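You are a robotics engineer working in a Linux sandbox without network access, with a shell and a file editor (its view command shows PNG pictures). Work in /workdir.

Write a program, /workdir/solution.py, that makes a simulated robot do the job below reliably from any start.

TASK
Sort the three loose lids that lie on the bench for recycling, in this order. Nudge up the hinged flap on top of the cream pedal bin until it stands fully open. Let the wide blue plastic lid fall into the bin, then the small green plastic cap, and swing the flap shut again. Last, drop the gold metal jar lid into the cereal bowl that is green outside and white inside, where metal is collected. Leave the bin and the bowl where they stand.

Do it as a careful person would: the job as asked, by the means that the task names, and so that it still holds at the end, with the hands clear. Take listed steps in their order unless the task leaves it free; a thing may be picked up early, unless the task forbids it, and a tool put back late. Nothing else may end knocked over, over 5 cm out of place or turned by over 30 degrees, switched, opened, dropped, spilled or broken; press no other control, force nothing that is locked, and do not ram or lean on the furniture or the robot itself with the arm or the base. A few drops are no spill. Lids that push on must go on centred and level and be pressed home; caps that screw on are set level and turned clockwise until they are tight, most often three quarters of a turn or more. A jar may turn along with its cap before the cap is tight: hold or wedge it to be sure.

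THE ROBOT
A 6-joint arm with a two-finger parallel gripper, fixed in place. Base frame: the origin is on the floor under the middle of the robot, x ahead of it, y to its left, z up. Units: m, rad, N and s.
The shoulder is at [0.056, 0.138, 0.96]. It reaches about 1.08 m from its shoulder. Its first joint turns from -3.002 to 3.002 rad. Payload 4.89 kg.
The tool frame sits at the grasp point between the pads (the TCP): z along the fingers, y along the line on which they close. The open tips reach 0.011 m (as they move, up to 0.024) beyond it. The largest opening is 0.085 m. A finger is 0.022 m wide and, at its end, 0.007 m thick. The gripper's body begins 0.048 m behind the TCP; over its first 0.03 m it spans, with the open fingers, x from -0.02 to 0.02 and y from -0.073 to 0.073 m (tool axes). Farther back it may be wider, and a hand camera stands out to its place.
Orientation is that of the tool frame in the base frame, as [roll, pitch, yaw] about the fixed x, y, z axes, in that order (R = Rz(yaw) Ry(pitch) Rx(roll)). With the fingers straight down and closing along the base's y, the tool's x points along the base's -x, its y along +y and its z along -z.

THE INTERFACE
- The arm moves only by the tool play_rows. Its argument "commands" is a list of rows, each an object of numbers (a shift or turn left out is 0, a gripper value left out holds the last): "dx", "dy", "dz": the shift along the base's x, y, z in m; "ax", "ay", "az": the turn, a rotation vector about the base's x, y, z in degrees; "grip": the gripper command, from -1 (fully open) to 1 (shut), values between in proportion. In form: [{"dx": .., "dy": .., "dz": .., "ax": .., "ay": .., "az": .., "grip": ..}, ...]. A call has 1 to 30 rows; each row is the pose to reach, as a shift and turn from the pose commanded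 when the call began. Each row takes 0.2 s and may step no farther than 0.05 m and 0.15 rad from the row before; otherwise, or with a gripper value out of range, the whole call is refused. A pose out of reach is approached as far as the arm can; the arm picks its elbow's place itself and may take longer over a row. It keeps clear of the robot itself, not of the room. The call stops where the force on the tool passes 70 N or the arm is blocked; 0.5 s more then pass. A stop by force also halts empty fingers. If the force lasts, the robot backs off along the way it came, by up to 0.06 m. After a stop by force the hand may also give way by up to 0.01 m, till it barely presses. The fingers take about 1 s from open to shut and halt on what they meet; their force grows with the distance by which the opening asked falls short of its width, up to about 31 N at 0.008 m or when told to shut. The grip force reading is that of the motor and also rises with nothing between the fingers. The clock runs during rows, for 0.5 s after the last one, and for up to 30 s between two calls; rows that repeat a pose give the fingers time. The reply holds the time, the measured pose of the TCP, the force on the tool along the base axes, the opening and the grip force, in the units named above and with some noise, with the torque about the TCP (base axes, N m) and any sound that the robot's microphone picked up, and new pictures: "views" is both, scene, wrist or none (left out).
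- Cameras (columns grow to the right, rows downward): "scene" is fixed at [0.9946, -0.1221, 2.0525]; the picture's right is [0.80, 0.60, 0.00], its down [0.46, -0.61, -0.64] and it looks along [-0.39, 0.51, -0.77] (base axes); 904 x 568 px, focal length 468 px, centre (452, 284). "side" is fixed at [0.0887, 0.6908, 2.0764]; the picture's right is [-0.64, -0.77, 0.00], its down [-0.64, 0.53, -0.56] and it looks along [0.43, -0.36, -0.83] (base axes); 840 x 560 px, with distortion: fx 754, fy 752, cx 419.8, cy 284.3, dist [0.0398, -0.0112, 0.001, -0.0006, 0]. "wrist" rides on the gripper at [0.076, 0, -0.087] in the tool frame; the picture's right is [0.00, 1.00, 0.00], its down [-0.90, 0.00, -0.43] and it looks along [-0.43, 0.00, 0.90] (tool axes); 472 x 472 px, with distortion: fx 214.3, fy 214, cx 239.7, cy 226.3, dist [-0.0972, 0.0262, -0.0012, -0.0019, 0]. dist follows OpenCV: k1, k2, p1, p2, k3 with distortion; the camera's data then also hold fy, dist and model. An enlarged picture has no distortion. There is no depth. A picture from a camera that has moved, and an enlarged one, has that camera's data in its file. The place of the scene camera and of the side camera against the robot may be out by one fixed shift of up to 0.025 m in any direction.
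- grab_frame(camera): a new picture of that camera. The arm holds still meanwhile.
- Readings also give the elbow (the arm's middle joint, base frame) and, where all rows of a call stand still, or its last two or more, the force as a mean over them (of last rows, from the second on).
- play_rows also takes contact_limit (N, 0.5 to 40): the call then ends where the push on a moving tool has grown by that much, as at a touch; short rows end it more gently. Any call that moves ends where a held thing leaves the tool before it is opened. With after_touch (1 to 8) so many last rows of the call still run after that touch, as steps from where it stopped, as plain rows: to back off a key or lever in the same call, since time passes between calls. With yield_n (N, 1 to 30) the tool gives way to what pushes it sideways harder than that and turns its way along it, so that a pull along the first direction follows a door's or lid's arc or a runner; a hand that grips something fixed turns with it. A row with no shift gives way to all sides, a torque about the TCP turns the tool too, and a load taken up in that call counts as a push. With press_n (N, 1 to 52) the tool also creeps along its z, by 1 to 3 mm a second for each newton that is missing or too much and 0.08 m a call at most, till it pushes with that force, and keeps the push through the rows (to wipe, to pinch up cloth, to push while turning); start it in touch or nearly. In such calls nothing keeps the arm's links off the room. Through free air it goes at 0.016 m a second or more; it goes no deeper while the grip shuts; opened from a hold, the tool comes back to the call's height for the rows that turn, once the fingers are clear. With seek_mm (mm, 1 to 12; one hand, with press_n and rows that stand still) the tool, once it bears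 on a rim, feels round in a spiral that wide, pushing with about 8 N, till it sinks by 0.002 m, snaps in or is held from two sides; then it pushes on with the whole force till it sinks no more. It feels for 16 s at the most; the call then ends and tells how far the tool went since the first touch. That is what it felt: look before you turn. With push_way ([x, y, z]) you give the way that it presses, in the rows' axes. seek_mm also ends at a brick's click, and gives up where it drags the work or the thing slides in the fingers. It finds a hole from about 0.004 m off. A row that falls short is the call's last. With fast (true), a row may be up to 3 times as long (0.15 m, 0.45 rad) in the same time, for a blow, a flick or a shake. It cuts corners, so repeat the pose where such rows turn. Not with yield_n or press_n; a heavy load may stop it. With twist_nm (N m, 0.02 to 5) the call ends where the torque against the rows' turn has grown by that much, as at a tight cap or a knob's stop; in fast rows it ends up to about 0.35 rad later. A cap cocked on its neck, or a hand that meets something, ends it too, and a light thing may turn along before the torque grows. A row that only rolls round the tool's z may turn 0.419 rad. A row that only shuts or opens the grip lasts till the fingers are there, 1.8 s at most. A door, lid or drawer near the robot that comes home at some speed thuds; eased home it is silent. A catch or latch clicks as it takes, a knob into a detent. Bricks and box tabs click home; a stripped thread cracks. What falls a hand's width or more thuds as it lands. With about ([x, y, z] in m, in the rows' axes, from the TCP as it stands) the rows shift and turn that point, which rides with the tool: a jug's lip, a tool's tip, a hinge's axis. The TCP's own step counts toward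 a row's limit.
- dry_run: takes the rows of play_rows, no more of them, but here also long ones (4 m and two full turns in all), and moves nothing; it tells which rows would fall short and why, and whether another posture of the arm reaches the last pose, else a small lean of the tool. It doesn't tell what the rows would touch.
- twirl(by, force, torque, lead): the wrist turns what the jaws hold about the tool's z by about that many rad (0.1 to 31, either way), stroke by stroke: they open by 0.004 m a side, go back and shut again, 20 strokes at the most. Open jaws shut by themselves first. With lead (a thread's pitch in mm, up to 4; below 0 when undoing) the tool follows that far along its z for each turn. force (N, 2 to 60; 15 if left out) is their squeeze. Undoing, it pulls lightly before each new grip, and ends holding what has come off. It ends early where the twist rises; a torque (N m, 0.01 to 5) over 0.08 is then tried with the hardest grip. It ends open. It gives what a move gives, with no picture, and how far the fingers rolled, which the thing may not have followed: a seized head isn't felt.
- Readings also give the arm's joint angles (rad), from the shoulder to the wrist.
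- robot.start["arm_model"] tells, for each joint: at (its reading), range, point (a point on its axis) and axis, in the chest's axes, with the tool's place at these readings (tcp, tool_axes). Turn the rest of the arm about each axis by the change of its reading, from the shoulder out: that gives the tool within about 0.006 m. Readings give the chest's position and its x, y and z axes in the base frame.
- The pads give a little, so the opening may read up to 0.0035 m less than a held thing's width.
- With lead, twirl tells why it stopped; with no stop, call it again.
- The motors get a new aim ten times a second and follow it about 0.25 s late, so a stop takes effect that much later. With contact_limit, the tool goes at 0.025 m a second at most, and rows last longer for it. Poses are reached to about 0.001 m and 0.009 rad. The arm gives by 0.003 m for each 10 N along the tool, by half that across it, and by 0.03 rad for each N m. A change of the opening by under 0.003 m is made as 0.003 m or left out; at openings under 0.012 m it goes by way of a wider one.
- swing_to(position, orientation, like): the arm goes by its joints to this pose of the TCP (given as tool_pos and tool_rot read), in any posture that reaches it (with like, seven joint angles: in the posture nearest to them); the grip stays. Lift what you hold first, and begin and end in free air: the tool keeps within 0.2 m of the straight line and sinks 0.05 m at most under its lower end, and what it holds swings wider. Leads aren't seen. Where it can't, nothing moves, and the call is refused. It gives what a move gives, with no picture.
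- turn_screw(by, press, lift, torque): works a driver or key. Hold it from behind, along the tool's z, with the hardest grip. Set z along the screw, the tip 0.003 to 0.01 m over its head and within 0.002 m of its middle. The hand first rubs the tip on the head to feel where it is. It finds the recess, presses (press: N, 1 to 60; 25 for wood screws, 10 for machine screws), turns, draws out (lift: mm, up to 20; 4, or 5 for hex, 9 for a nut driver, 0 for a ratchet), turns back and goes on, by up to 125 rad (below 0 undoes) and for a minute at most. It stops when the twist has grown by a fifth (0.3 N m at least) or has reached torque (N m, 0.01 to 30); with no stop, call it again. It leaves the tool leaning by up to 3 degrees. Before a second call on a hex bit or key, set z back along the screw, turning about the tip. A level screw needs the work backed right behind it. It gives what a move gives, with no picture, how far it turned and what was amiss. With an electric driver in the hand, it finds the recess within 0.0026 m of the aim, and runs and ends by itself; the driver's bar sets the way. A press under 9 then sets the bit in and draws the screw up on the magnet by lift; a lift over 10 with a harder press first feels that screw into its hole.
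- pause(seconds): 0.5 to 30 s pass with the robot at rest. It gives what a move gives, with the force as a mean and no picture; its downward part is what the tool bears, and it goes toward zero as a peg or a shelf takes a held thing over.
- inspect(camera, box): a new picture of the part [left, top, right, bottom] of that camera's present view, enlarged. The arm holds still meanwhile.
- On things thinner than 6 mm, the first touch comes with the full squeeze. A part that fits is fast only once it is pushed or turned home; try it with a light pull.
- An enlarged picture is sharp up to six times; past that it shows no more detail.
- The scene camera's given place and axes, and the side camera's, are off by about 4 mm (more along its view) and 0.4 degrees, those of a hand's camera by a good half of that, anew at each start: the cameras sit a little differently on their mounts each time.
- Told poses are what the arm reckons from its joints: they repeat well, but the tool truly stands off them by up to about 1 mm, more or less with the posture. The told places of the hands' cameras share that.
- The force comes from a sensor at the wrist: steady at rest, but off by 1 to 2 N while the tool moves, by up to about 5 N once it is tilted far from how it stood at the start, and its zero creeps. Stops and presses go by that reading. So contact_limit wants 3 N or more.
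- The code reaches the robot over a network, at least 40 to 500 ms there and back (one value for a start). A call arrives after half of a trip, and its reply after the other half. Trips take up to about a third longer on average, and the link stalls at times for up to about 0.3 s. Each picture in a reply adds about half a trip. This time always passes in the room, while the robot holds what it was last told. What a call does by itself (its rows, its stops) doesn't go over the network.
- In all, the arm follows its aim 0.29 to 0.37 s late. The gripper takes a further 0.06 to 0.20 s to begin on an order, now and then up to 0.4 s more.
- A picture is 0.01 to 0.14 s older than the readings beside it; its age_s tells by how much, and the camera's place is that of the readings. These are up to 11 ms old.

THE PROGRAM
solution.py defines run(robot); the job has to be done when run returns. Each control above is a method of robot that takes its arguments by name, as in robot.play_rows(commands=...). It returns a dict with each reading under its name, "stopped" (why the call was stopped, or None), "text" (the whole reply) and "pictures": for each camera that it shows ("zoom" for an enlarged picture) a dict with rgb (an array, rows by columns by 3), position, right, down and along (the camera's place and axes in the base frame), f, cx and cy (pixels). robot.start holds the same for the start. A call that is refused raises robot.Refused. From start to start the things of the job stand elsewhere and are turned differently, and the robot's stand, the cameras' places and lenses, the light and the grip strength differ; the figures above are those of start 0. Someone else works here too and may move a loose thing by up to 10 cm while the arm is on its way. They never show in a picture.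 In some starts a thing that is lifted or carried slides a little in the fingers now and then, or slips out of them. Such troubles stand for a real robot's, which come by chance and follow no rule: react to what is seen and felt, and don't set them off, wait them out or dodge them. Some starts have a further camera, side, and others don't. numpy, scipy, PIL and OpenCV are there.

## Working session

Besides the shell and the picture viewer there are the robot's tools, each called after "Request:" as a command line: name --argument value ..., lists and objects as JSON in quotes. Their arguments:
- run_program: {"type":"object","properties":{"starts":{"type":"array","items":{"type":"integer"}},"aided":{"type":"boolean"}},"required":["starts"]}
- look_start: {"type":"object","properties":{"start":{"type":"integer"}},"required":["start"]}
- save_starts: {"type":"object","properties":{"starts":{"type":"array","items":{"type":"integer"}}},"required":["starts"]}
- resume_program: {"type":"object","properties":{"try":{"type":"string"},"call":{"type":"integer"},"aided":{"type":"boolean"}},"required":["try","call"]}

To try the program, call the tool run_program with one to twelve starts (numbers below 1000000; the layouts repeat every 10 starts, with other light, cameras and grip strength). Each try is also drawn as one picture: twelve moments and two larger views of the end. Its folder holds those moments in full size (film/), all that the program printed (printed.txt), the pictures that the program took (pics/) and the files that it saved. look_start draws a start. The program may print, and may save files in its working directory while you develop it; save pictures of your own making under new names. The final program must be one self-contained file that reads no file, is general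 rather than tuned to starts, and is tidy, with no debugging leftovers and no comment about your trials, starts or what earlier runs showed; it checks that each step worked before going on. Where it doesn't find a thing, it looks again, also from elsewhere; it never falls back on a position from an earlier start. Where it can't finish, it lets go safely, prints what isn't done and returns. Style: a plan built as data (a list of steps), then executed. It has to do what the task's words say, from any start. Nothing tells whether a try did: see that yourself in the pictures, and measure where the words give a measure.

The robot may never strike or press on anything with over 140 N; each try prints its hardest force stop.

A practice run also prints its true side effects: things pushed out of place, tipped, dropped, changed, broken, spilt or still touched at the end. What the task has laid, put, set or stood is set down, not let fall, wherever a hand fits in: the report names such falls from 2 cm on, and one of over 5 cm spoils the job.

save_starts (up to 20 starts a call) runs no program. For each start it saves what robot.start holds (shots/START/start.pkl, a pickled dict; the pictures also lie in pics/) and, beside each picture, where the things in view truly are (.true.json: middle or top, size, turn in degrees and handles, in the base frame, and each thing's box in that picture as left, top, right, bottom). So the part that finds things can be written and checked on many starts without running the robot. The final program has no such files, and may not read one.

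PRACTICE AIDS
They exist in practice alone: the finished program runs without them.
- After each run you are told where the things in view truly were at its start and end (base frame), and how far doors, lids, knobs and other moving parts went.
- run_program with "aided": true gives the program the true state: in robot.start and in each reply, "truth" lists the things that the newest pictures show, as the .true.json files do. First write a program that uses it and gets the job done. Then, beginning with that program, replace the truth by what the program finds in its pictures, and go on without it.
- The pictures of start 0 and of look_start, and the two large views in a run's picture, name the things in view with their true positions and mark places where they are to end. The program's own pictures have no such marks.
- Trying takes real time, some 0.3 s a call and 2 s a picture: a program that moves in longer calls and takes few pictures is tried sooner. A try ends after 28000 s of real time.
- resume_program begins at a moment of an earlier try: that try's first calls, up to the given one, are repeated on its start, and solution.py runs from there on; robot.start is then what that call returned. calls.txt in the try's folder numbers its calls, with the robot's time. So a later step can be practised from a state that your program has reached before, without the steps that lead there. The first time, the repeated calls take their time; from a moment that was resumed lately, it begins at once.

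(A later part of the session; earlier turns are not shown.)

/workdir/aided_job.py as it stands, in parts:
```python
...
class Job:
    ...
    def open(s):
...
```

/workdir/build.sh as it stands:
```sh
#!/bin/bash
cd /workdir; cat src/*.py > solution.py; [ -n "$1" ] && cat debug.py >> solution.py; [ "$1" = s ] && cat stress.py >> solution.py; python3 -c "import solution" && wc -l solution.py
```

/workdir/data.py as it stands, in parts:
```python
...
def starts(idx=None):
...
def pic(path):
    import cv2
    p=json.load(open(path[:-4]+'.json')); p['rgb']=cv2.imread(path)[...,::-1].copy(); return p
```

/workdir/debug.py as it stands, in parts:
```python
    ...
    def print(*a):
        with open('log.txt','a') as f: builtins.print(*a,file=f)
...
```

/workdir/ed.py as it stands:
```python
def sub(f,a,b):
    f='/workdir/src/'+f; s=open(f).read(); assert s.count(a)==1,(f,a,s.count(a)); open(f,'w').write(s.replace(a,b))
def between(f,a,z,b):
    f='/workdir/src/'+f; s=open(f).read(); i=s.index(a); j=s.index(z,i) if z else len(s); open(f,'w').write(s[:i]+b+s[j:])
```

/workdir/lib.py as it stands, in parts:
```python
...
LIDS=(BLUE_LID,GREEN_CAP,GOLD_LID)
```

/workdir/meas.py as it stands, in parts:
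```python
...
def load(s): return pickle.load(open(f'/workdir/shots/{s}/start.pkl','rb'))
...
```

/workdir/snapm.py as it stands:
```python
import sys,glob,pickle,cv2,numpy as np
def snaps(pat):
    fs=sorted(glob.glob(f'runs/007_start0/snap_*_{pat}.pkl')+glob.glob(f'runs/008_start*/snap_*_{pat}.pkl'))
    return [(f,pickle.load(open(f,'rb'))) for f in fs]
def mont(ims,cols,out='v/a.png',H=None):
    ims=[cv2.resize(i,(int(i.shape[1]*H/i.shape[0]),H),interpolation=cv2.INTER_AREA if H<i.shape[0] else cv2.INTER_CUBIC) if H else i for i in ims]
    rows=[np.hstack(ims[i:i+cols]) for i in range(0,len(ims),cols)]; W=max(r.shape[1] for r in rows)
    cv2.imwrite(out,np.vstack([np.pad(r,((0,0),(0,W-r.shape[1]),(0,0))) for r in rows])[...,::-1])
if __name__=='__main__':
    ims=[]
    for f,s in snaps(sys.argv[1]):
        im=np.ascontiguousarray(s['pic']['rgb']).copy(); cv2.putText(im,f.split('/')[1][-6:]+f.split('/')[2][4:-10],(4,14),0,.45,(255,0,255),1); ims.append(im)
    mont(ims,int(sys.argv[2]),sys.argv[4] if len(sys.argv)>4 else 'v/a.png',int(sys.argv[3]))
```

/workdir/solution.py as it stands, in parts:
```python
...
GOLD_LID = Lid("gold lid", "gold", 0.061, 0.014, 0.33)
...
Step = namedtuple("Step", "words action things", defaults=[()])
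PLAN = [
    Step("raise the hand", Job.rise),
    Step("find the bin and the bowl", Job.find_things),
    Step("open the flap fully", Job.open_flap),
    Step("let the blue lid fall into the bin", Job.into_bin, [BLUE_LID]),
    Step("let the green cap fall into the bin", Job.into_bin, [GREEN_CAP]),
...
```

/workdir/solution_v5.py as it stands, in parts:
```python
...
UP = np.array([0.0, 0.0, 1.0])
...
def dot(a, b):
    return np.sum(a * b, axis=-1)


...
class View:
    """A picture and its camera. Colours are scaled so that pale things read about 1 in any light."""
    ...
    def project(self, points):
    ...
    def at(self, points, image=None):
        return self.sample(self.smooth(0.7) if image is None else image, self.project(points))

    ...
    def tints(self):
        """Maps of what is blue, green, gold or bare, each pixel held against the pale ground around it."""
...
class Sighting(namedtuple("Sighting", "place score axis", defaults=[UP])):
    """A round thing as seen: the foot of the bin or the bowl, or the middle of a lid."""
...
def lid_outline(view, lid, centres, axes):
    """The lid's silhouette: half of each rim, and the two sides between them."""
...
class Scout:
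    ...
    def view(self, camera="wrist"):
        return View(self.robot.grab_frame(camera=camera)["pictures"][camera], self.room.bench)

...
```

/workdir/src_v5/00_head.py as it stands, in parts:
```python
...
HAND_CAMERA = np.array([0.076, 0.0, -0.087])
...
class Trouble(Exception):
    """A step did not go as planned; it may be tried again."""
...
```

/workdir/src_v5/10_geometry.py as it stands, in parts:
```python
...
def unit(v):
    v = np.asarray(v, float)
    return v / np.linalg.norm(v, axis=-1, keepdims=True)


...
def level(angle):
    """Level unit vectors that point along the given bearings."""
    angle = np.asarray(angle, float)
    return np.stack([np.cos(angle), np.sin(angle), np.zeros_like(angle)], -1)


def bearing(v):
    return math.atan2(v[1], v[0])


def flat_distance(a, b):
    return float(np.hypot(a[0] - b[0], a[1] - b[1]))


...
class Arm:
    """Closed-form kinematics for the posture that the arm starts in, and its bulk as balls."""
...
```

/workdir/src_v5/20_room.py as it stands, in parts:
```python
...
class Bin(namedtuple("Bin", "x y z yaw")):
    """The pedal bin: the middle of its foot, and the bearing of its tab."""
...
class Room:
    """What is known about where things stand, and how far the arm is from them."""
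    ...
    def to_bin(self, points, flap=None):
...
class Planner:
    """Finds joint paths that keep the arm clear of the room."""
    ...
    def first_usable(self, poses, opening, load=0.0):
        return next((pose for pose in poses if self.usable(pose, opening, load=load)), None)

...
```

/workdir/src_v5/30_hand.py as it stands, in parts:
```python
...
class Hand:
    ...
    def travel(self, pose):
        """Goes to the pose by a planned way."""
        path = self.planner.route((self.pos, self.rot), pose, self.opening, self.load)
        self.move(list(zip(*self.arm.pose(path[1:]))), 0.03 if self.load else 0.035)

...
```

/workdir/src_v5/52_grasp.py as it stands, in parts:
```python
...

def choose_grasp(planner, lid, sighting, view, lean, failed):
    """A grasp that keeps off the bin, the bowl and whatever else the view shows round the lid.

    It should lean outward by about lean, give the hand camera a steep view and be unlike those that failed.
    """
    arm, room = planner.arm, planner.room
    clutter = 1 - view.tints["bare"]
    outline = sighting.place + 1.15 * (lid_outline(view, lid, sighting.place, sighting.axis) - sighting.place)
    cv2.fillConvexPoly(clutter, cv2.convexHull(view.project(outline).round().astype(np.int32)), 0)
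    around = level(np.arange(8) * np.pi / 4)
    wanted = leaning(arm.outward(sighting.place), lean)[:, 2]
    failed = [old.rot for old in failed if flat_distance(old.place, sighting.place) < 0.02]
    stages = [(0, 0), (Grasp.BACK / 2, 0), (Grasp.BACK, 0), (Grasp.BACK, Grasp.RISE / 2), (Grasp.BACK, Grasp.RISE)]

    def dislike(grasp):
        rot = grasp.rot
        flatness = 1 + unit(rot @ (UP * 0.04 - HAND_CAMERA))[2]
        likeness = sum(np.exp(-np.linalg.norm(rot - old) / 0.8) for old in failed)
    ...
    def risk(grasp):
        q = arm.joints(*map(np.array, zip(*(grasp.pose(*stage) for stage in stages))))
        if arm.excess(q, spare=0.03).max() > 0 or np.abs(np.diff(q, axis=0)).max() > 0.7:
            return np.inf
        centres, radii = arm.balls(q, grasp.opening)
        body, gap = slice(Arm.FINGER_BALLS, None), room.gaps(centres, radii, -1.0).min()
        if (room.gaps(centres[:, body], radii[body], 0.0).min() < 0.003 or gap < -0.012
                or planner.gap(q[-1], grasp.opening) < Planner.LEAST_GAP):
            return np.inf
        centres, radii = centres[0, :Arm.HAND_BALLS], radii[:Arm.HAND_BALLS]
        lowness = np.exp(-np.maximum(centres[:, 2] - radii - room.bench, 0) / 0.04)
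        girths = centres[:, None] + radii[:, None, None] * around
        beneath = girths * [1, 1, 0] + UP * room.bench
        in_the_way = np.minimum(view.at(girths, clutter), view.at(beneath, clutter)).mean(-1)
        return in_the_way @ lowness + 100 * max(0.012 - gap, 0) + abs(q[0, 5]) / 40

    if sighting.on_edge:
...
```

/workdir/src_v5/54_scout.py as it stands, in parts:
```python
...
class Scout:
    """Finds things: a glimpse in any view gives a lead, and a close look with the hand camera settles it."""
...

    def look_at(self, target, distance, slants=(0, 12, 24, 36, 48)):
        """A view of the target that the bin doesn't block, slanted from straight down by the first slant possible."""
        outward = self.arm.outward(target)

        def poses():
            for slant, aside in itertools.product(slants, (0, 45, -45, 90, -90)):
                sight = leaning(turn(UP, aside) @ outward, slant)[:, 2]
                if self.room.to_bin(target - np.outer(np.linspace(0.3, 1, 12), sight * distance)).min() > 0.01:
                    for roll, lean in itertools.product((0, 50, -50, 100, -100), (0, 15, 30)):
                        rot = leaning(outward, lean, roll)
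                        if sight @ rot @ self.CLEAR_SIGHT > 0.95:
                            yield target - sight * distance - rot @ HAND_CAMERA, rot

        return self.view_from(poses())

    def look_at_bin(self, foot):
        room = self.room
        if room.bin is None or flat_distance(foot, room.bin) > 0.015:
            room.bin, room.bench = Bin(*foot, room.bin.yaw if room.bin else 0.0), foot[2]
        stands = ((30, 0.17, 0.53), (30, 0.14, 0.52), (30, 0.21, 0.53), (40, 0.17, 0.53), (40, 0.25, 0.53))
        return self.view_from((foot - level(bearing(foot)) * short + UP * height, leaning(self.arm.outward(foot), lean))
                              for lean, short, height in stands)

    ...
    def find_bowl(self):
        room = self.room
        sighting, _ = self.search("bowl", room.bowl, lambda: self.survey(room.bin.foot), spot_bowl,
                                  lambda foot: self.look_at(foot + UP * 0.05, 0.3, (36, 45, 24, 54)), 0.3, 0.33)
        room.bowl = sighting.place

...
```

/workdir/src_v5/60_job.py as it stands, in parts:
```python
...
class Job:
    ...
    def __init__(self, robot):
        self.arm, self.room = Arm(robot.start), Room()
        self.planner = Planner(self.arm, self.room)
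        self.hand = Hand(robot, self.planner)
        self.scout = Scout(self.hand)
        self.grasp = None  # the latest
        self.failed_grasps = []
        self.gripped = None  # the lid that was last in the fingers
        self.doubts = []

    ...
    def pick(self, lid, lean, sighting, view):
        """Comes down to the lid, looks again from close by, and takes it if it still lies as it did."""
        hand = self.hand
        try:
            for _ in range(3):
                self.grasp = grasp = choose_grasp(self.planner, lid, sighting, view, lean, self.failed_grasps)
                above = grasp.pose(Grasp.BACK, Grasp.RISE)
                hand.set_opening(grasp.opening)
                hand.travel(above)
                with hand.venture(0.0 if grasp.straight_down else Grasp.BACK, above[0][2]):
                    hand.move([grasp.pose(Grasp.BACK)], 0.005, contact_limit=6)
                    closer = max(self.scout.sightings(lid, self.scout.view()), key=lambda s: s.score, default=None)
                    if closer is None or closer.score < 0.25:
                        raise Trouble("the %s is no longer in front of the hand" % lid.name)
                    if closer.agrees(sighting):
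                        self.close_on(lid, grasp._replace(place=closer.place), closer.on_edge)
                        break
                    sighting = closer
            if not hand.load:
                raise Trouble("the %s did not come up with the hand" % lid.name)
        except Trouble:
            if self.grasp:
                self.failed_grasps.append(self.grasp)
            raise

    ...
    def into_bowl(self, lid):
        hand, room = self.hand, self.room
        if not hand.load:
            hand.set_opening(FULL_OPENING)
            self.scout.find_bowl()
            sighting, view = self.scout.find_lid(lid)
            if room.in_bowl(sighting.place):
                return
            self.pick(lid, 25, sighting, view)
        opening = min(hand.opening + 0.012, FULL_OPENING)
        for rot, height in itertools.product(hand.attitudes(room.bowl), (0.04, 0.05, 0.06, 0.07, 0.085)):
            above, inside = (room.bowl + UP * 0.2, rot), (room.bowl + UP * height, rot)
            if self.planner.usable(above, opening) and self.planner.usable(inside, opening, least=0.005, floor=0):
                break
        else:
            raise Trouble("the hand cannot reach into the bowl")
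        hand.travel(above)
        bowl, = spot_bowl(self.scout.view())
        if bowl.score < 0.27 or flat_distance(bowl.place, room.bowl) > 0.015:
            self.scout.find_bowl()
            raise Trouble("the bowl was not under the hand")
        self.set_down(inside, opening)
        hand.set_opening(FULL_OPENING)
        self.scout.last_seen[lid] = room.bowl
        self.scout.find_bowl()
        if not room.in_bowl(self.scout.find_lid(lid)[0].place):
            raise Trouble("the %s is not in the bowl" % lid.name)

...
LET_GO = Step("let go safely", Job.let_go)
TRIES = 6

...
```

View /workdir/v/a.png

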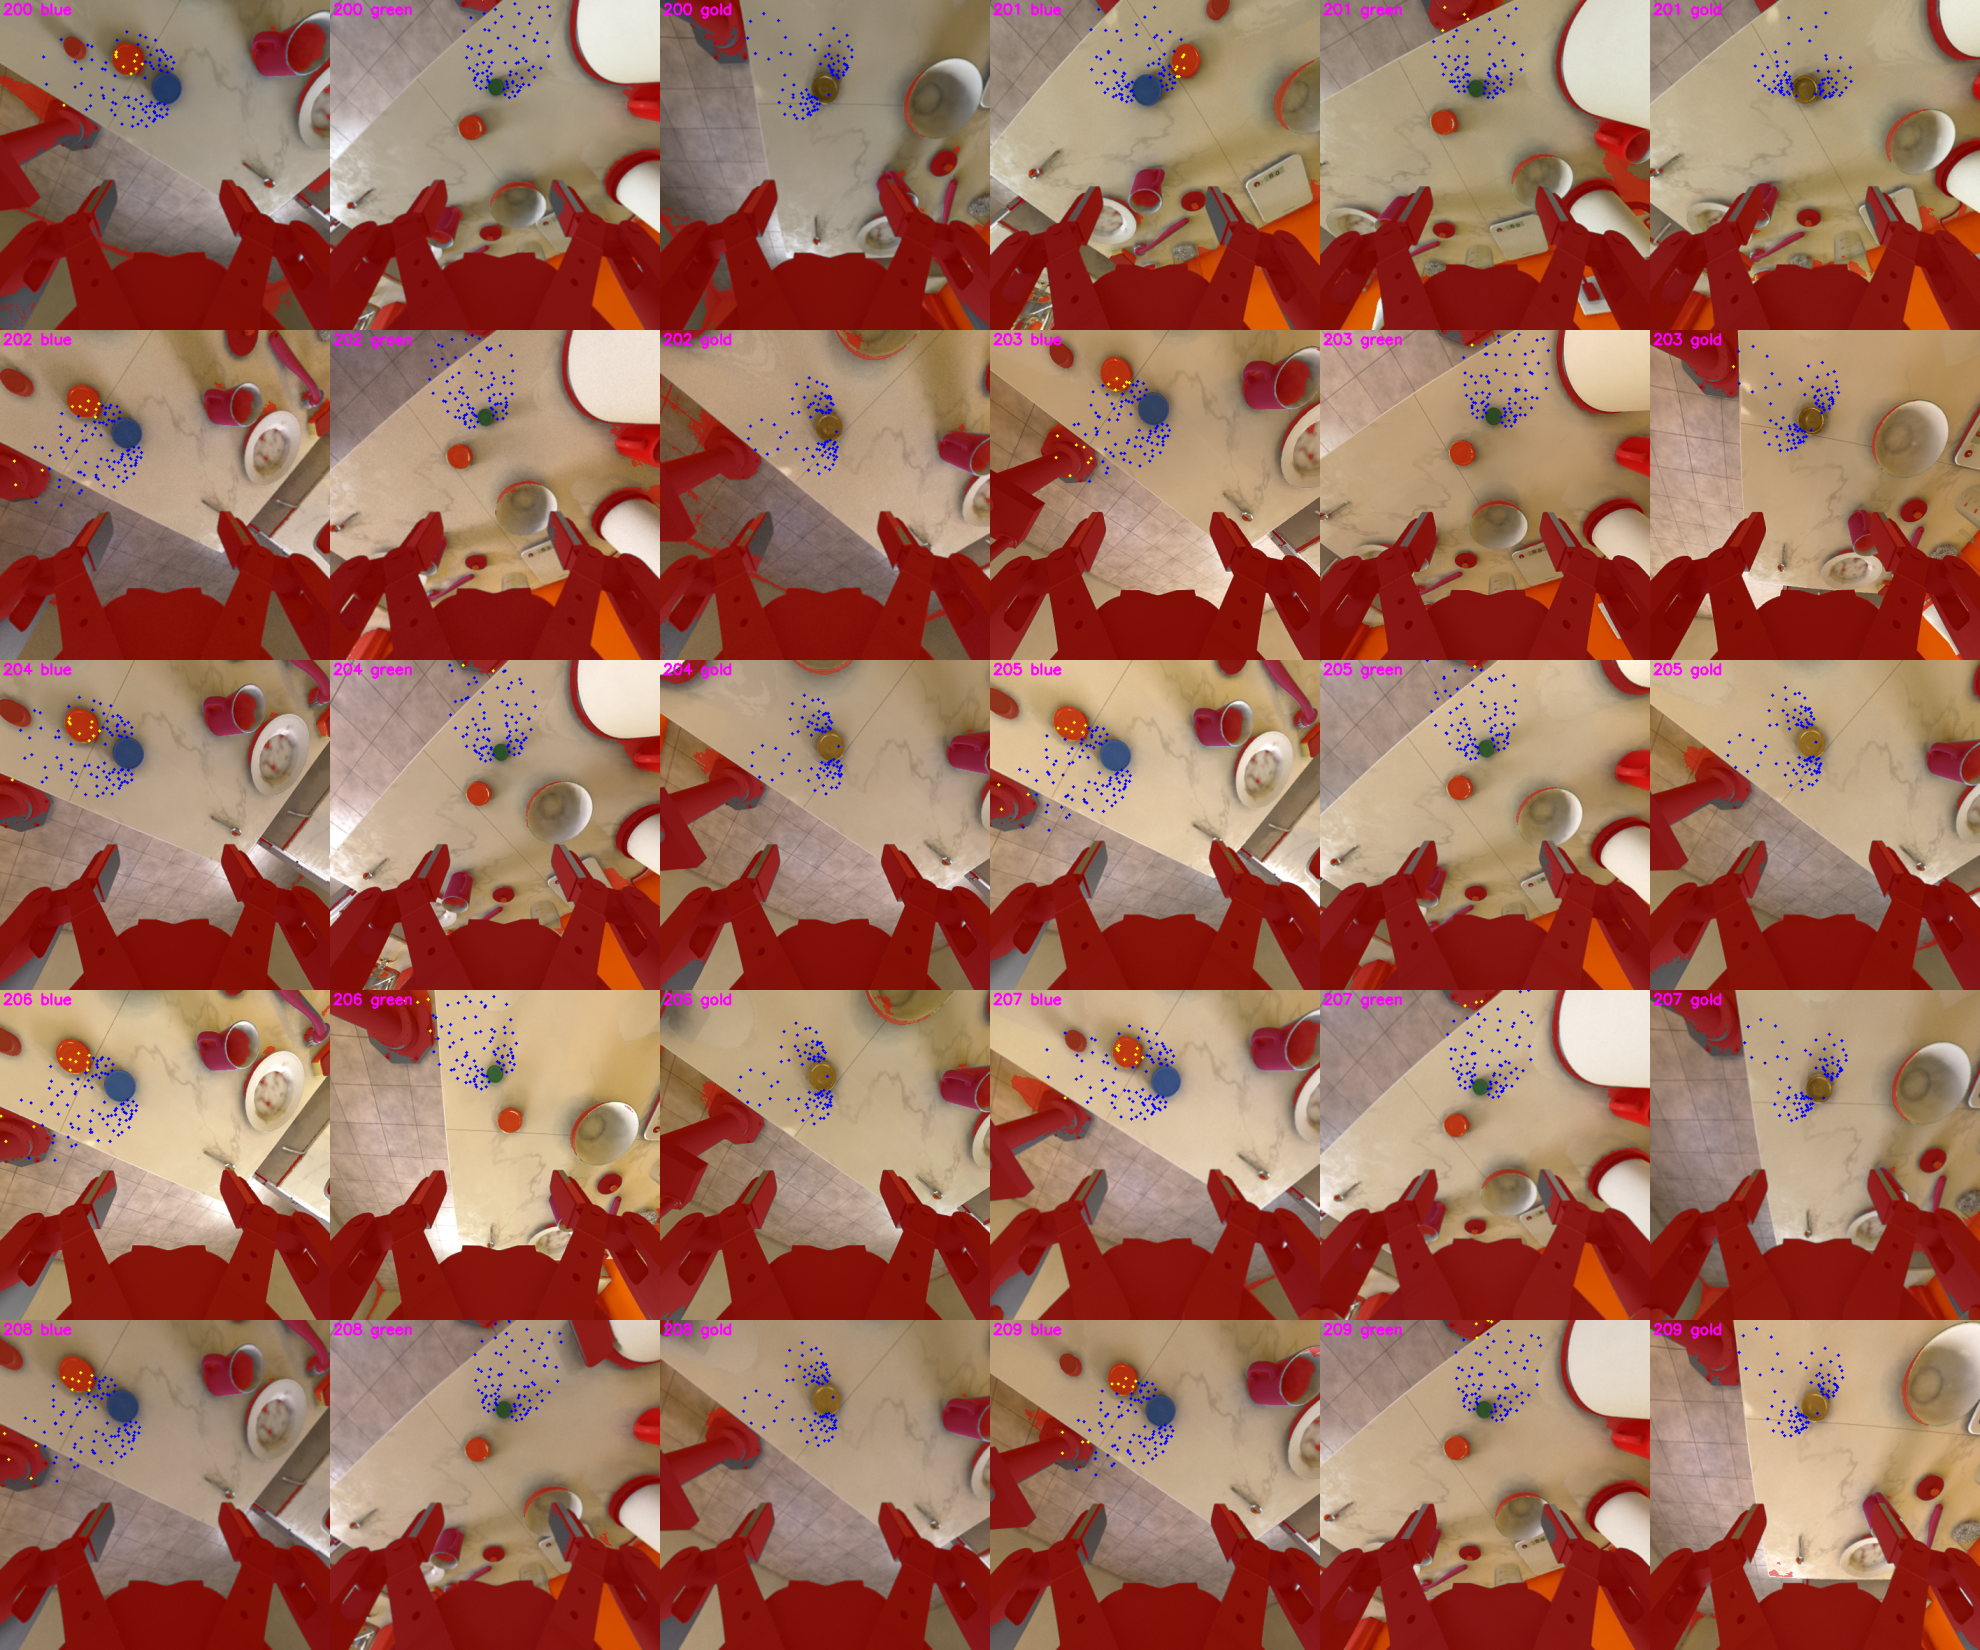

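```bash
cd /workdir && python - <<'E'
from ed import *
sub('54_scout.py','''    def look_at(self, target, distance, slants=(0, 12, 24, 36, 48)):''','''    def look_at(self, target, distance, slants=(0, 12, 24, 36, 48), asides=(0, 45, -45, 90, -90)):''')
sub('54_scout.py','''itertools.product(slants, (0, 45, -45, 90, -90)):''','''itertools.product(slants, asides):''')
sub('54_scout.py','''    def look_at_bin(self, foot):''','''    def look_from_sides(self, target):
        """Slanted views of the target from the left and from the right, as far as they can be had."""
        views = (self.look_at(target, 0.35, (28, 36, 20, 45), side * np.array([90, 65, 40])) for side in (1, -1))
        return [view for view in views if view]

    def look_at_bin(self, foot):''')
E
cat > tsides.py <<'E'
exec(open('lib.py').read())
import data
for name,p,tr,seen,st in data.starts([7]): break
room=Room(); room.bench=.9; h=np.array(tr['flap']['handles'][0])-tr['bin']['centre']
room.bin=Bin(*tr['bin']['centre'][:2],room.bench,bearing(h)); room.bowl=np.array([*tr['bowl']['centre'][:2],room.bench])
arm=Arm(st); pl=Planner(arm,room)
class H: robot=None; planner=pl; arm=arm
sc=Scout(H())
sc.view_from=lambda poses: pl.first_usable(poses,.085)
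for flap in (0,94):
  room.flap=flap; print('flap',flap)
  for y in np.arange(.7,-.11,-.1):
    row=[]
    for x in np.arange(.5,1.16,.1):
        t=np.array([x,y,.907])
        if room.to_bin(t)<.02: row.append('bin'.ljust(14)); continue
        ps=[sc.look_at(t,.35)]+sc.look_from_sides(t)
        if ps[0] is None: row.append('none'.ljust(14)); continue
        s=[unit(t-p-r@HAND_CAMERA) for p,r in ps]
        row.append((' '.join('%2.0f'%np.degrees(np.arccos(min(1,a@b))) for a,b in itertools.combinations(s,2))).ljust(14))
    print('%.1f'%y,'|'.join(row))
E
python tsides.py
```

```text
flap 0
0.7 none          |none          |none          |none          |none          |none          |none          
0.6 bin           |none          |none          |none          |none          |              |none          
0.5 bin           |bin           |28            |25 13 38      |18 18 35      |23            |none          
0.4 bin           |18            |28            |28 20 47      |25 20 44      |18 18 35      |              
0.3 28 28 50      |28            |28 20 48      |28 28 56      |25 25 50      |18 18 35      |23            
0.2 28 28 50      |28 28 50      |28 28 56      |28 28 56      |25 25 50      |18 18 35      |23 23 44      
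0.1 28 28 56      |28 28 56      |28 28 56      |28 28 56      |28 28 50      |27 18 44      |18 23 40      
0.0 28 28 56      |28 28 56      |28 28 56      |28 28 56      |28 28 50      |27 18 44      |18 18 35      
-0.1 28 28 56      |28 28 56      |28 28 56      |28 28 56      |28 28 50      |27 18 44      |18 23 40      
flap 94
0.7 none          |              |none          |none          |none          |none          |none          
0.6 bin           |none          |none          |none          |none          |none          |none          
0.5 bin           |bin           |none          |none          |none          |23            |none          
0.4 bin           |              |              |28            |25            |18 18 35      |              
0.3 25 20 44      |21            |28            |28 20 48      |25 25 50      |18 18 35      |23            
0.2 28 28 50      |28 28 50      |28 28 50      |28 28 56      |25 25 50      |18 18 35      |23 23 44      
0.1 28 28 56      |28 28 56      |28 28 56      |28 28 56      |28 28 50      |27 18 44      |18 23 40      
0.0 28 28 56      |28 28 56      |28 28 56      |28 28 56      |28 28 50      |27 18 44      |18 18 35      
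-0.1 28 28 56      |28 28 56      |28 28 56      |28 28 56      |28 28 50      |27 18 44      |18 23 40      
```

```bash
cd /workdir && python - <<'E'
from ed import *
sub('52_grasp.py','''def choose_grasp(planner, lid, sighting, view, lean, failed):
    """A grasp that keeps off the bin, the bowl and whatever else the view shows round the lid.

    It should lean outward by about lean, give the hand camera a steep view and be unlike those that failed.
    """
    arm, room = planner.arm, planner.room
    clutter = 1 - view.tints["bare"]
    outline = sighting.place + 1.15 * (lid_outline(view, lid, sighting.place, sighting.axis) - sighting.place)
    cv2.fillConvexPoly(clutter, cv2.convexHull(view.project(outline).round().astype(np.int32)), 0)
''','''def clutter_map(view, lid, sighting):
    """Where the view shows neither bare ground nor the lid."""
    clutter = 1 - view.tints["bare"]
    outline = sighting.place + 1.15 * (lid_outline(view, lid, sighting.place, sighting.axis) - sighting.place)
    return cv2.fillConvexPoly(clutter, cv2.convexHull(view.project(outline).round().astype(np.int32)), 0)


def choose_grasp(planner, lid, sighting, views, lean, failed):
    """A grasp that keeps off the bin, the bowl and whatever else the views show round the lid.

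    It should lean outward by about lean, give the hand camera a steep view and be unlike those that failed.
    The more views agree that a place is taken, the more that counts, and the higher above the bench.
    """
    arm, room = planner.arm, planner.room
    clutter = [(view, clutter_map(view, lid, sighting)) for view in views]
''')
sub('52_grasp.py','''        centres, radii = centres[0, :Arm.HAND_BALLS], radii[:Arm.HAND_BALLS]
        lowness = np.exp(-np.maximum(centres[:, 2] - radii - room.bench, 0) / 0.04)
        girths = centres[:, None] + radii[:, None, None] * around
        beneath = girths * [1, 1, 0] + UP * room.bench
        in_the_way = np.minimum(view.at(girths, clutter), view.at(beneath, clutter)).mean(-1)
        return in_the_way @ lowness + 100 * max(0.012 - gap, 0) + abs(q[0, 5]) / 40
''','''        centres, radii = centres[:3, :Arm.HAND_BALLS], radii[:Arm.HAND_BALLS]
        lowness = np.exp(-np.maximum(centres[..., 2] - radii - room.bench, 0) / (0.035 * len(views)))
        girths = centres[..., None, :] + radii[:, None, None] * around
        taken = np.min([view.at(girths, image) for view, image in clutter], 0).mean(-1)
        return len(views) ** 2 * dot(taken, lowness).max() + 100 * max(0.012 - gap, 0) + abs(q[0, 5]) / 40
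''')
E
cat > tcl2.py <<'E'
import data,pickle,glob
exec(open('lib.py').read())
old={}
exec(open('solution_v5.py').read(),old)
TR={}
for name,p,tr,seen,st in data.starts(range(10)): TR[int(name[1:].split('_')[0])]=(tr,st)
same=0;N=0
for f,col,s,bench,b,bowl,n in pickle.load(open('firstviews.pkl','rb')):
    lid={l.colour:l for l in LIDS}[col]; s=Sighting(*s)
    room=Room(); room.bench=bench; room.bin=Bin(*b); room.bowl=bowl; room.flap=0 if col=='gold' else 94
    arm=Arm(TR[n%10][1]); pl=Planner(arm,room); v=View(data.pic(f),bench)
    g=choose_grasp(pl,lid,s,[v],25 if col=='gold' else 54,[])
    g0=old['choose_grasp'](pl,lid,s,v,25 if col=='gold' else 54,[])
    N+=1
    if tuple(g[1:])==tuple(g0[1:]): same+=1
    else: print(n,col,[(round(np.degrees(x.closing)),x.tilt,x.play,x.straight_down) for x in (g0,g)])
print(same,N)
E
python tcl2.py
```

```text
200 blue [(252, 54, 0.02, True), (252, 36, 0.02, True)]
201 blue [(204, 36, 0.02, True), (168, 36, 0.02, True)]
202 blue [(288, 54, 0.02, True), (252, 36, 0.02, True)]
203 blue [(252, 54, 0.02, True), (216, 36, 0.02, True)]
204 blue [(252, 54, 0.02, True), (252, 36, 0.02, True)]
205 blue [(288, 54, 0.02, True), (252, 36, 0.02, True)]
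206 blue [(240, 54, 0.02, True), (204, 36, 0.02, True)]
207 blue [(252, 54, 0.02, True), (252, 36, 0.02, True)]
207 green [(264, 54, 0.02, False), (300, 54, 0.02, True)]
208 blue [(288, 54, 0.02, True), (252, 36, 0.02, True)]
209 blue [(288, 54, 0.02, True), (252, 36, 0.02, True)]
209 green [(264, 54, 0.02, False), (300, 36, 0.02, True)]
201 blue [(204, 36, 0.02, True), (168, 36, 0.02, True)]
203 blue [(252, 54, 0.02, True), (216, 36, 0.02, True)]
204 blue [(252, 54, 0.02, True), (252, 36, 0.02, True)]
207 green [(264, 54, 0.02, False), (300, 54, 0.02, True)]
209 blue [(288, 54, 0.02, True), (252, 36, 0.02, True)]
209 green [(168, -18, 0.02, True), (156, -18, 0.02, True)]
209 green [(264, 54, 0.02, False), (300, 36, 0.02, True)]
310 blue [(252, 54, 0.02, True), (252, 36, 0.02, True)]
311 blue [(204, 36, 0.02, True), (168, 36, 0.02, True)]
312 blue [(288, 54, 0.02, True), (252, 36, 0.02, True)]
312 green [(264, 54, 0.02, False), (300, 36, 0.02, True)]
313 blue [(252, 54, 0.02, True), (216, 36, 0.02, True)]
313 green [(228, 54, 0.02, False), (264, 36, 0.02, True)]
314 blue [(252, 54, 0.02, True), (252, 36, 0.02, True)]
314 green [(264, 54, 0.02, False), (288, 54, 0.02, True)]
315 blue [(288, 54, 0.02, True), (252, 36, 0.02, True)]
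316 blue [(240, 54, 0.02, True), (204, 36, 0.02, True)]
317 blue [(252, 54, 0.02, True), (252, 36, 0.02, True)]
318 blue [(288, 54, 0.02, True), (252, 36, 0.02, True)]
318 green [(264, 54, 0.02, True), (300, 54, 0.02, True)]
319 blue [(288, 54, 0.02, True), (252, 36, 0.02, True)]
319 green [(264, 54, 0.02, False), (300, 36, 0.02, True)]
45 79
```

```bash
cd /workdir && python - <<'E'
from ed import *
sub('52_grasp.py','''(0.035 * len(views)))''','''(0.04 * len(views)))''')
sub('52_grasp.py','''        taken = np.min([view.at(girths, image) for view, image in clutter], 0).mean(-1)
        return len(views) ** 2 * dot(taken, lowness).max() +''','''        taken = np.min([view.at(girths, image) for view, image in clutter], 0).mean(-1)
        return len(views) ** 2 / 2 * dot(taken, lowness).max() +''')
E
python tcl2.py
```

```text
201 blue [(204, 36, 0.02, True), (168, 54, 0.02, True)]
202 blue [(288, 54, 0.02, True), (252, 54, 0.02, True)]
203 blue [(252, 54, 0.02, True), (216, 54, 0.02, True)]
206 blue [(240, 54, 0.02, True), (204, 54, 0.02, True)]
207 green [(264, 54, 0.02, False), (300, 54, 0.02, True)]
208 blue [(288, 54, 0.02, True), (252, 54, 0.02, True)]
209 green [(264, 54, 0.02, False), (300, 54, 0.02, True)]
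201 blue [(204, 36, 0.02, True), (168, 36, 0.02, True)]
203 blue [(252, 54, 0.02, True), (216, 54, 0.02, True)]
204 green [(264, 54, 0.02, False), (288, 54, 0.02, True)]
207 blue [(252, 36, 0.02, True), (252, 54, 0.02, True)]
207 green [(264, 54, 0.02, False), (300, 54, 0.02, True)]
209 green [(168, -18, 0.02, True), (264, 54, 0.02, False)]
209 green [(264, 54, 0.02, False), (300, 54, 0.02, True)]
311 blue [(204, 36, 0.02, True), (168, 36, 0.02, True)]
312 green [(264, 54, 0.02, False), (300, 54, 0.02, True)]
313 blue [(252, 54, 0.02, True), (216, 54, 0.02, True)]
314 green [(264, 54, 0.02, False), (288, 54, 0.02, True)]
315 blue [(288, 54, 0.02, True), (252, 54, 0.02, True)]
318 blue [(288, 54, 0.02, True), (252, 54, 0.02, True)]
318 green [(264, 54, 0.02, True), (300, 54, 0.02, True)]
319 blue [(288, 54, 0.02, True), (252, 54, 0.02, True)]
319 green [(264, 54, 0.02, False), (300, 54, 0.02, True)]
56 79
```

```bash
cd /workdir && python - <<'E'
from ed import *
between('52_grasp.py','def clutter_map(','def choose_grasp(','''class Clutter:
    """What stands round a lid: all space that no view shows to have bare ground, or the lid, behind it."""

    def __init__(self, lid, sighting, views):
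        self.bench, self.maps = views[0].bench, []
        for view in views:
            outline = sighting.place + 1.15 * (lid_outline(view, lid, sighting.place, sighting.axis) - sighting.place)
            corners = cv2.convexHull(view.project(outline).round().astype(np.int32))
            self.maps.append((view, cv2.fillConvexPoly(1 - view.tints["bare"], corners, 0)))

    def taken(self, points):
        return np.min([view.at(points, image) for view, image in self.maps], 0)

    def met_by(self, centres, radii):
        """How much of it the balls meet. A single view tells no heights: its things are taken to be low."""
        count = len(self.maps)
        girths = centres[..., None, :] + radii[:, None, None] * level(np.arange(8) * np.pi / 4)
        taken = self.taken(girths)
        if count == 1:
            taken = np.minimum(taken, self.taken(girths * [1, 1, 0] + UP * self.bench))
        lowness = np.exp(-np.maximum(centres[..., 2] - radii - self.bench, 0) / (0.04 * count))
        return count ** 2 * dot(taken.mean(-1), lowness)


''')
between('52_grasp.py','def choose_grasp(','    wanted = ','''def choose_grasp(planner, lid, sighting, clutter, lean, failed):
    """A grasp that keeps off the bin, the bowl and the clutter round the lid.

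    It should lean outward by about lean, give the hand camera a steep view and be unlike those that failed.
    """
    arm, room = planner.arm, planner.room
''')
between('52_grasp.py','        centres, radii = centres[:3,','\n    if sighting.on_edge','''        in_the_way = clutter.met_by(centres[:3, :Arm.HAND_BALLS], radii[:Arm.HAND_BALLS]).max()
        return in_the_way + 100 * max(0.012 - gap, 0) + abs(q[0, 5]) / 40
''')
E
sed -i 's/choose_grasp(pl,lid,s,\[v\],/choose_grasp(pl,lid,s,Clutter(lid,s,[v]),/' tcl2.py; python tcl2.py
```

```text
207 green [(264, 54, 0.02, False), (300, 54, 0.02, True)]
207 green [(264, 54, 0.02, False), (300, 54, 0.02, True)]
77 79
```

```bash
cd /workdir && python - <<'E'
from ed import *
sub('60_job.py','''        self.failed_grasps = []
''','''        self.failed_grasps = []
        self.reached_for = set()
''')
sub('60_job.py','''        """Comes down to the lid, looks again from close by, and takes it if it still lies as it did."""
        hand = self.hand
        try:
            for _ in range(3):
                self.grasp = grasp = choose_grasp(self.planner, lid, sighting, view, lean, self.failed_grasps)
''','''        """Comes down to the lid, looks again from close by, and takes it if it still lies as it did.

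        A lid that was missed or dropped may lie among other things, so these are first seen from the sides too.
        """
        hand, views = self.hand, [view]
        if lid in self.reached_for:
            views += self.scout.look_from_sides(sighting.place)
        self.reached_for.add(lid)
        try:
            for _ in range(3):
                clutter = Clutter(lid, sighting, views)
                self.grasp = grasp = choose_grasp(self.planner, lid, sighting, clutter, lean, self.failed_grasps)
''')
sub('60_job.py','''        if bowl.score < 0.27 or flat_distance(bowl.place, room.bowl) > 0.015:
            self.scout.find_bowl()
            raise Trouble("the bowl was not under the hand")
''','''        if bowl.score < 0.27 or flat_distance(bowl.place, room.bowl) > 0.015:  # moved, or hidden by the lid
            self.scout.find_bowl()
            if flat_distance(room.bowl, above[0]) > 0.015:
                raise Trouble("the bowl has been moved")
            hand.travel(above)
''')
sub('60_job.py','TRIES = 6','TRIES = 8')
E
./build.sh d; sed -n 125,131p runs/028_start317/calls.txt; head -3 runs/028_start317/calls.txt
```

```text
1318 solution.py
125 288.1 s play_rows
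126 289.3 s play_rows
127 292.1 s pause
128 293.9 s play_rows
129 296.7 s play_rows
130 297.0 s grab_frame
131 301.2 s play_rows
1 2.0 s play_rows
2 4.2 s play_rows
3 4.5 s grab_frame
```

```bash
cd /workdir && cat > stress7.py <<'E'


_run=run
def run(robot):
    import pickle
    st=pickle.load(open('/workdir/shots/317/start.pkl','rb'))
    class R:
        start={**st,**{k:v for k,v in robot.start.items() if k!='pictures'}}; Refused=robot.Refused
        pause=staticmethod(robot.pause); grab_frame=staticmethod(robot.grab_frame); play_rows=staticmethod(robot.play_rows)
    def setup(job):
        job.room.bench=.9; job.room.bin=Bin(.481,.481,.9,np.radians(135)); job.room.bowl=np.array([.905,.362,.9])
        job.reached_for.add(GOLD_LID); job.scout.last_seen[GOLD_LID]=np.array([.764,.198,.907])
    PLAN[:]=[Step('setup',setup),PLAN[-1]]
    _run(R())
E
./build.sh d; cat stress7.py >> solution.py
```

```text
1318 solution.py
```

Request:
save_starts --starts '[317]'

```text
shots/317: start.pkl, pics/000_scene.true.json, pics/000_wrist.true.json, pics/000_side.true.json
```

Request:
resume_program --try "028_start317" --call 127

```text
start 317: the program ran to its end; ended at 382 s after 36 calls; force stops 0; side effects: none; picture: runs/030_start317/film.png
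truly, at the start (base frame, m): pedal bin lid middle [0.48, 0.482, 1.263], turned to -0.0 degrees (shut 0.0, open 94.0); lid middle [0.834, 0.127, 0.913], turned -45.0 degrees; pedal bin middle [0.481, 0.481, 1.072], turned -135.0 degrees; lid middle [0.665, 0.24, 0.909], turned -45.0 degrees; lid middle [0.764, 0.198, 0.907], turned -45.0 degrees; cereal bowl middle [0.905, 0.362, 0.934], turned -122.0 degrees
truly, at the end (base frame, m): pedal bin lid middle [0.48, 0.482, 1.263], turned to -0.0 degrees (shut 0.0, open 94.0); lid middle [0.475, 0.498, 0.937], turned -7.0 degrees; pedal bin middle [0.481, 0.481, 1.072], turned -135.0 degrees; lid middle [0.467, 0.484, 0.959], turned -26.0 degrees; lid middle [0.906, 0.363, 0.915], turned -26.0 degrees; cereal bowl middle [0.905, 0.362, 0.934], turned -122.0 degrees; mug middle [1.057, 0.17, 0.947], turned 139.0 degrees; kitchen scale tare button middle [1.032, 0.473, 0.919], slid to -0.0 (shut 0.0, open 0.002); sink stopper middle [1.124, 0.304, 0.917], turned -45.0 degrees; kitchen scale middle [1.054, 0.573, 0.909], turned -45.0 degrees; measuring jug middle [1.209, 0.46, 0.972], turned -45.0 degrees; kettle lid middle [0.823, 0.704, 1.115], turned to -0.0 degrees (shut 0.0, open 82.0)
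truly, parts that move: pedal bin lid turns from 0 (shut) to 94 (open) degrees: -0 at the start, -0 to 94 on the way, -0 at the end; kitchen scale tare button slides from 0 (shut) to 2 (open) mm: -0 at the start, -0 to -0 on the way, -0 at the end; kettle lid turns from 0 (shut) to 82 (open) degrees: -0 at the start, -0 to -0 on the way, -0 at the end; pedal turns from 0 (shut) to 6 (open) degrees: -0 at the start, -0 to -0 on the way, -0 at the end; toaster browning dial turns from 0 (shut) to 250 (open) degrees: 100 at the start, 100 to 100 on the way, 100 at the end; toaster cancel button slides from 0 (shut) to 2 (open) mm: -0 at the start, -0 to -0 on the way, -0 at the end; toaster lever slides from 0 (shut) to 76 (open) mm: -0 at the start, -0 to -0 on the way, -0 at the end; cutlery drawer slides from 0 (shut) to 380 (open) mm: 0.1 at the start, 0.1 to 0.1 on the way, 0.1 at the end
All steps are done.
```

```bash
cd /workdir && cat runs/030_start317/log.txt; ls runs/030_start317/pics; python -c "
import cv2,glob,numpy as np
from snapm import mont
ims=[]
for f in sorted(glob.glob('runs/030_start317/pics/*_wrist.png'))[-12:]:
    im=cv2.imread(f)[...,::-1].copy(); cv2.putText(im,f[-13:-10],(4,20),0,.7,(255,0,255),2); ims.append(im)
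mont(ims,4)
"
```

```text
      spot_bowl [0.906, 0.362, 0.9] 0.56 eye[0.73, 0.32, 1.19]
      spot_lid [0.967, 0.254, 0.907] 0.44 eye[0.76, 0.2, 1.26]
      spot_lid [0.965, 0.253, 0.907] 0.45 eye[0.83, 0.23, 1.23]
      choose_grasp [0.965, 0.253, 0.907] w0.061 cl324 tilt54
      spot_lid [0.969, 0.252, 0.907] 0.35 eye[0.92, 0.18, 1.07]
 336.5 [0.9704, 0.2533, 0.9159] F [0.6, 0.7, 3.4] w 0.0809 stopped in row 13: the force on the tool changed by as much  []
 339.6 grip [0.965, 0.247, 0.92] 0.0612
      spot_bowl [0.832, 0.66, 0.9] 0.20 eye[0.89, 0.34, 1.21]
      spot_bowl [0.906, 0.363, 0.9] 0.56 eye[0.74, 0.32, 1.19]
      spot_bowl [0.906, 0.362, 0.9] 0.58 eye[0.74, 0.32, 1.19]
      spot_lid [0.907, 0.362, 0.915] 0.56 [1.232, 0.014, 0.93] 0.17E11 eye[0.84, 0.34, 1.24]
All steps are done.
162_wrist.json
162_wrist.png
165_wrist.json
165_wrist.png
167_wrist.json
167_wrist.png
169_wrist.json
169_wrist.png
171_wrist.json
171_wrist.png
177_wrist.json
177_wrist.png
186_wrist.json
186_wrist.png
188_wrist.json
188_wrist.png
197_wrist.json
197_wrist.png
200_wrist.json
200_wrist.png
```

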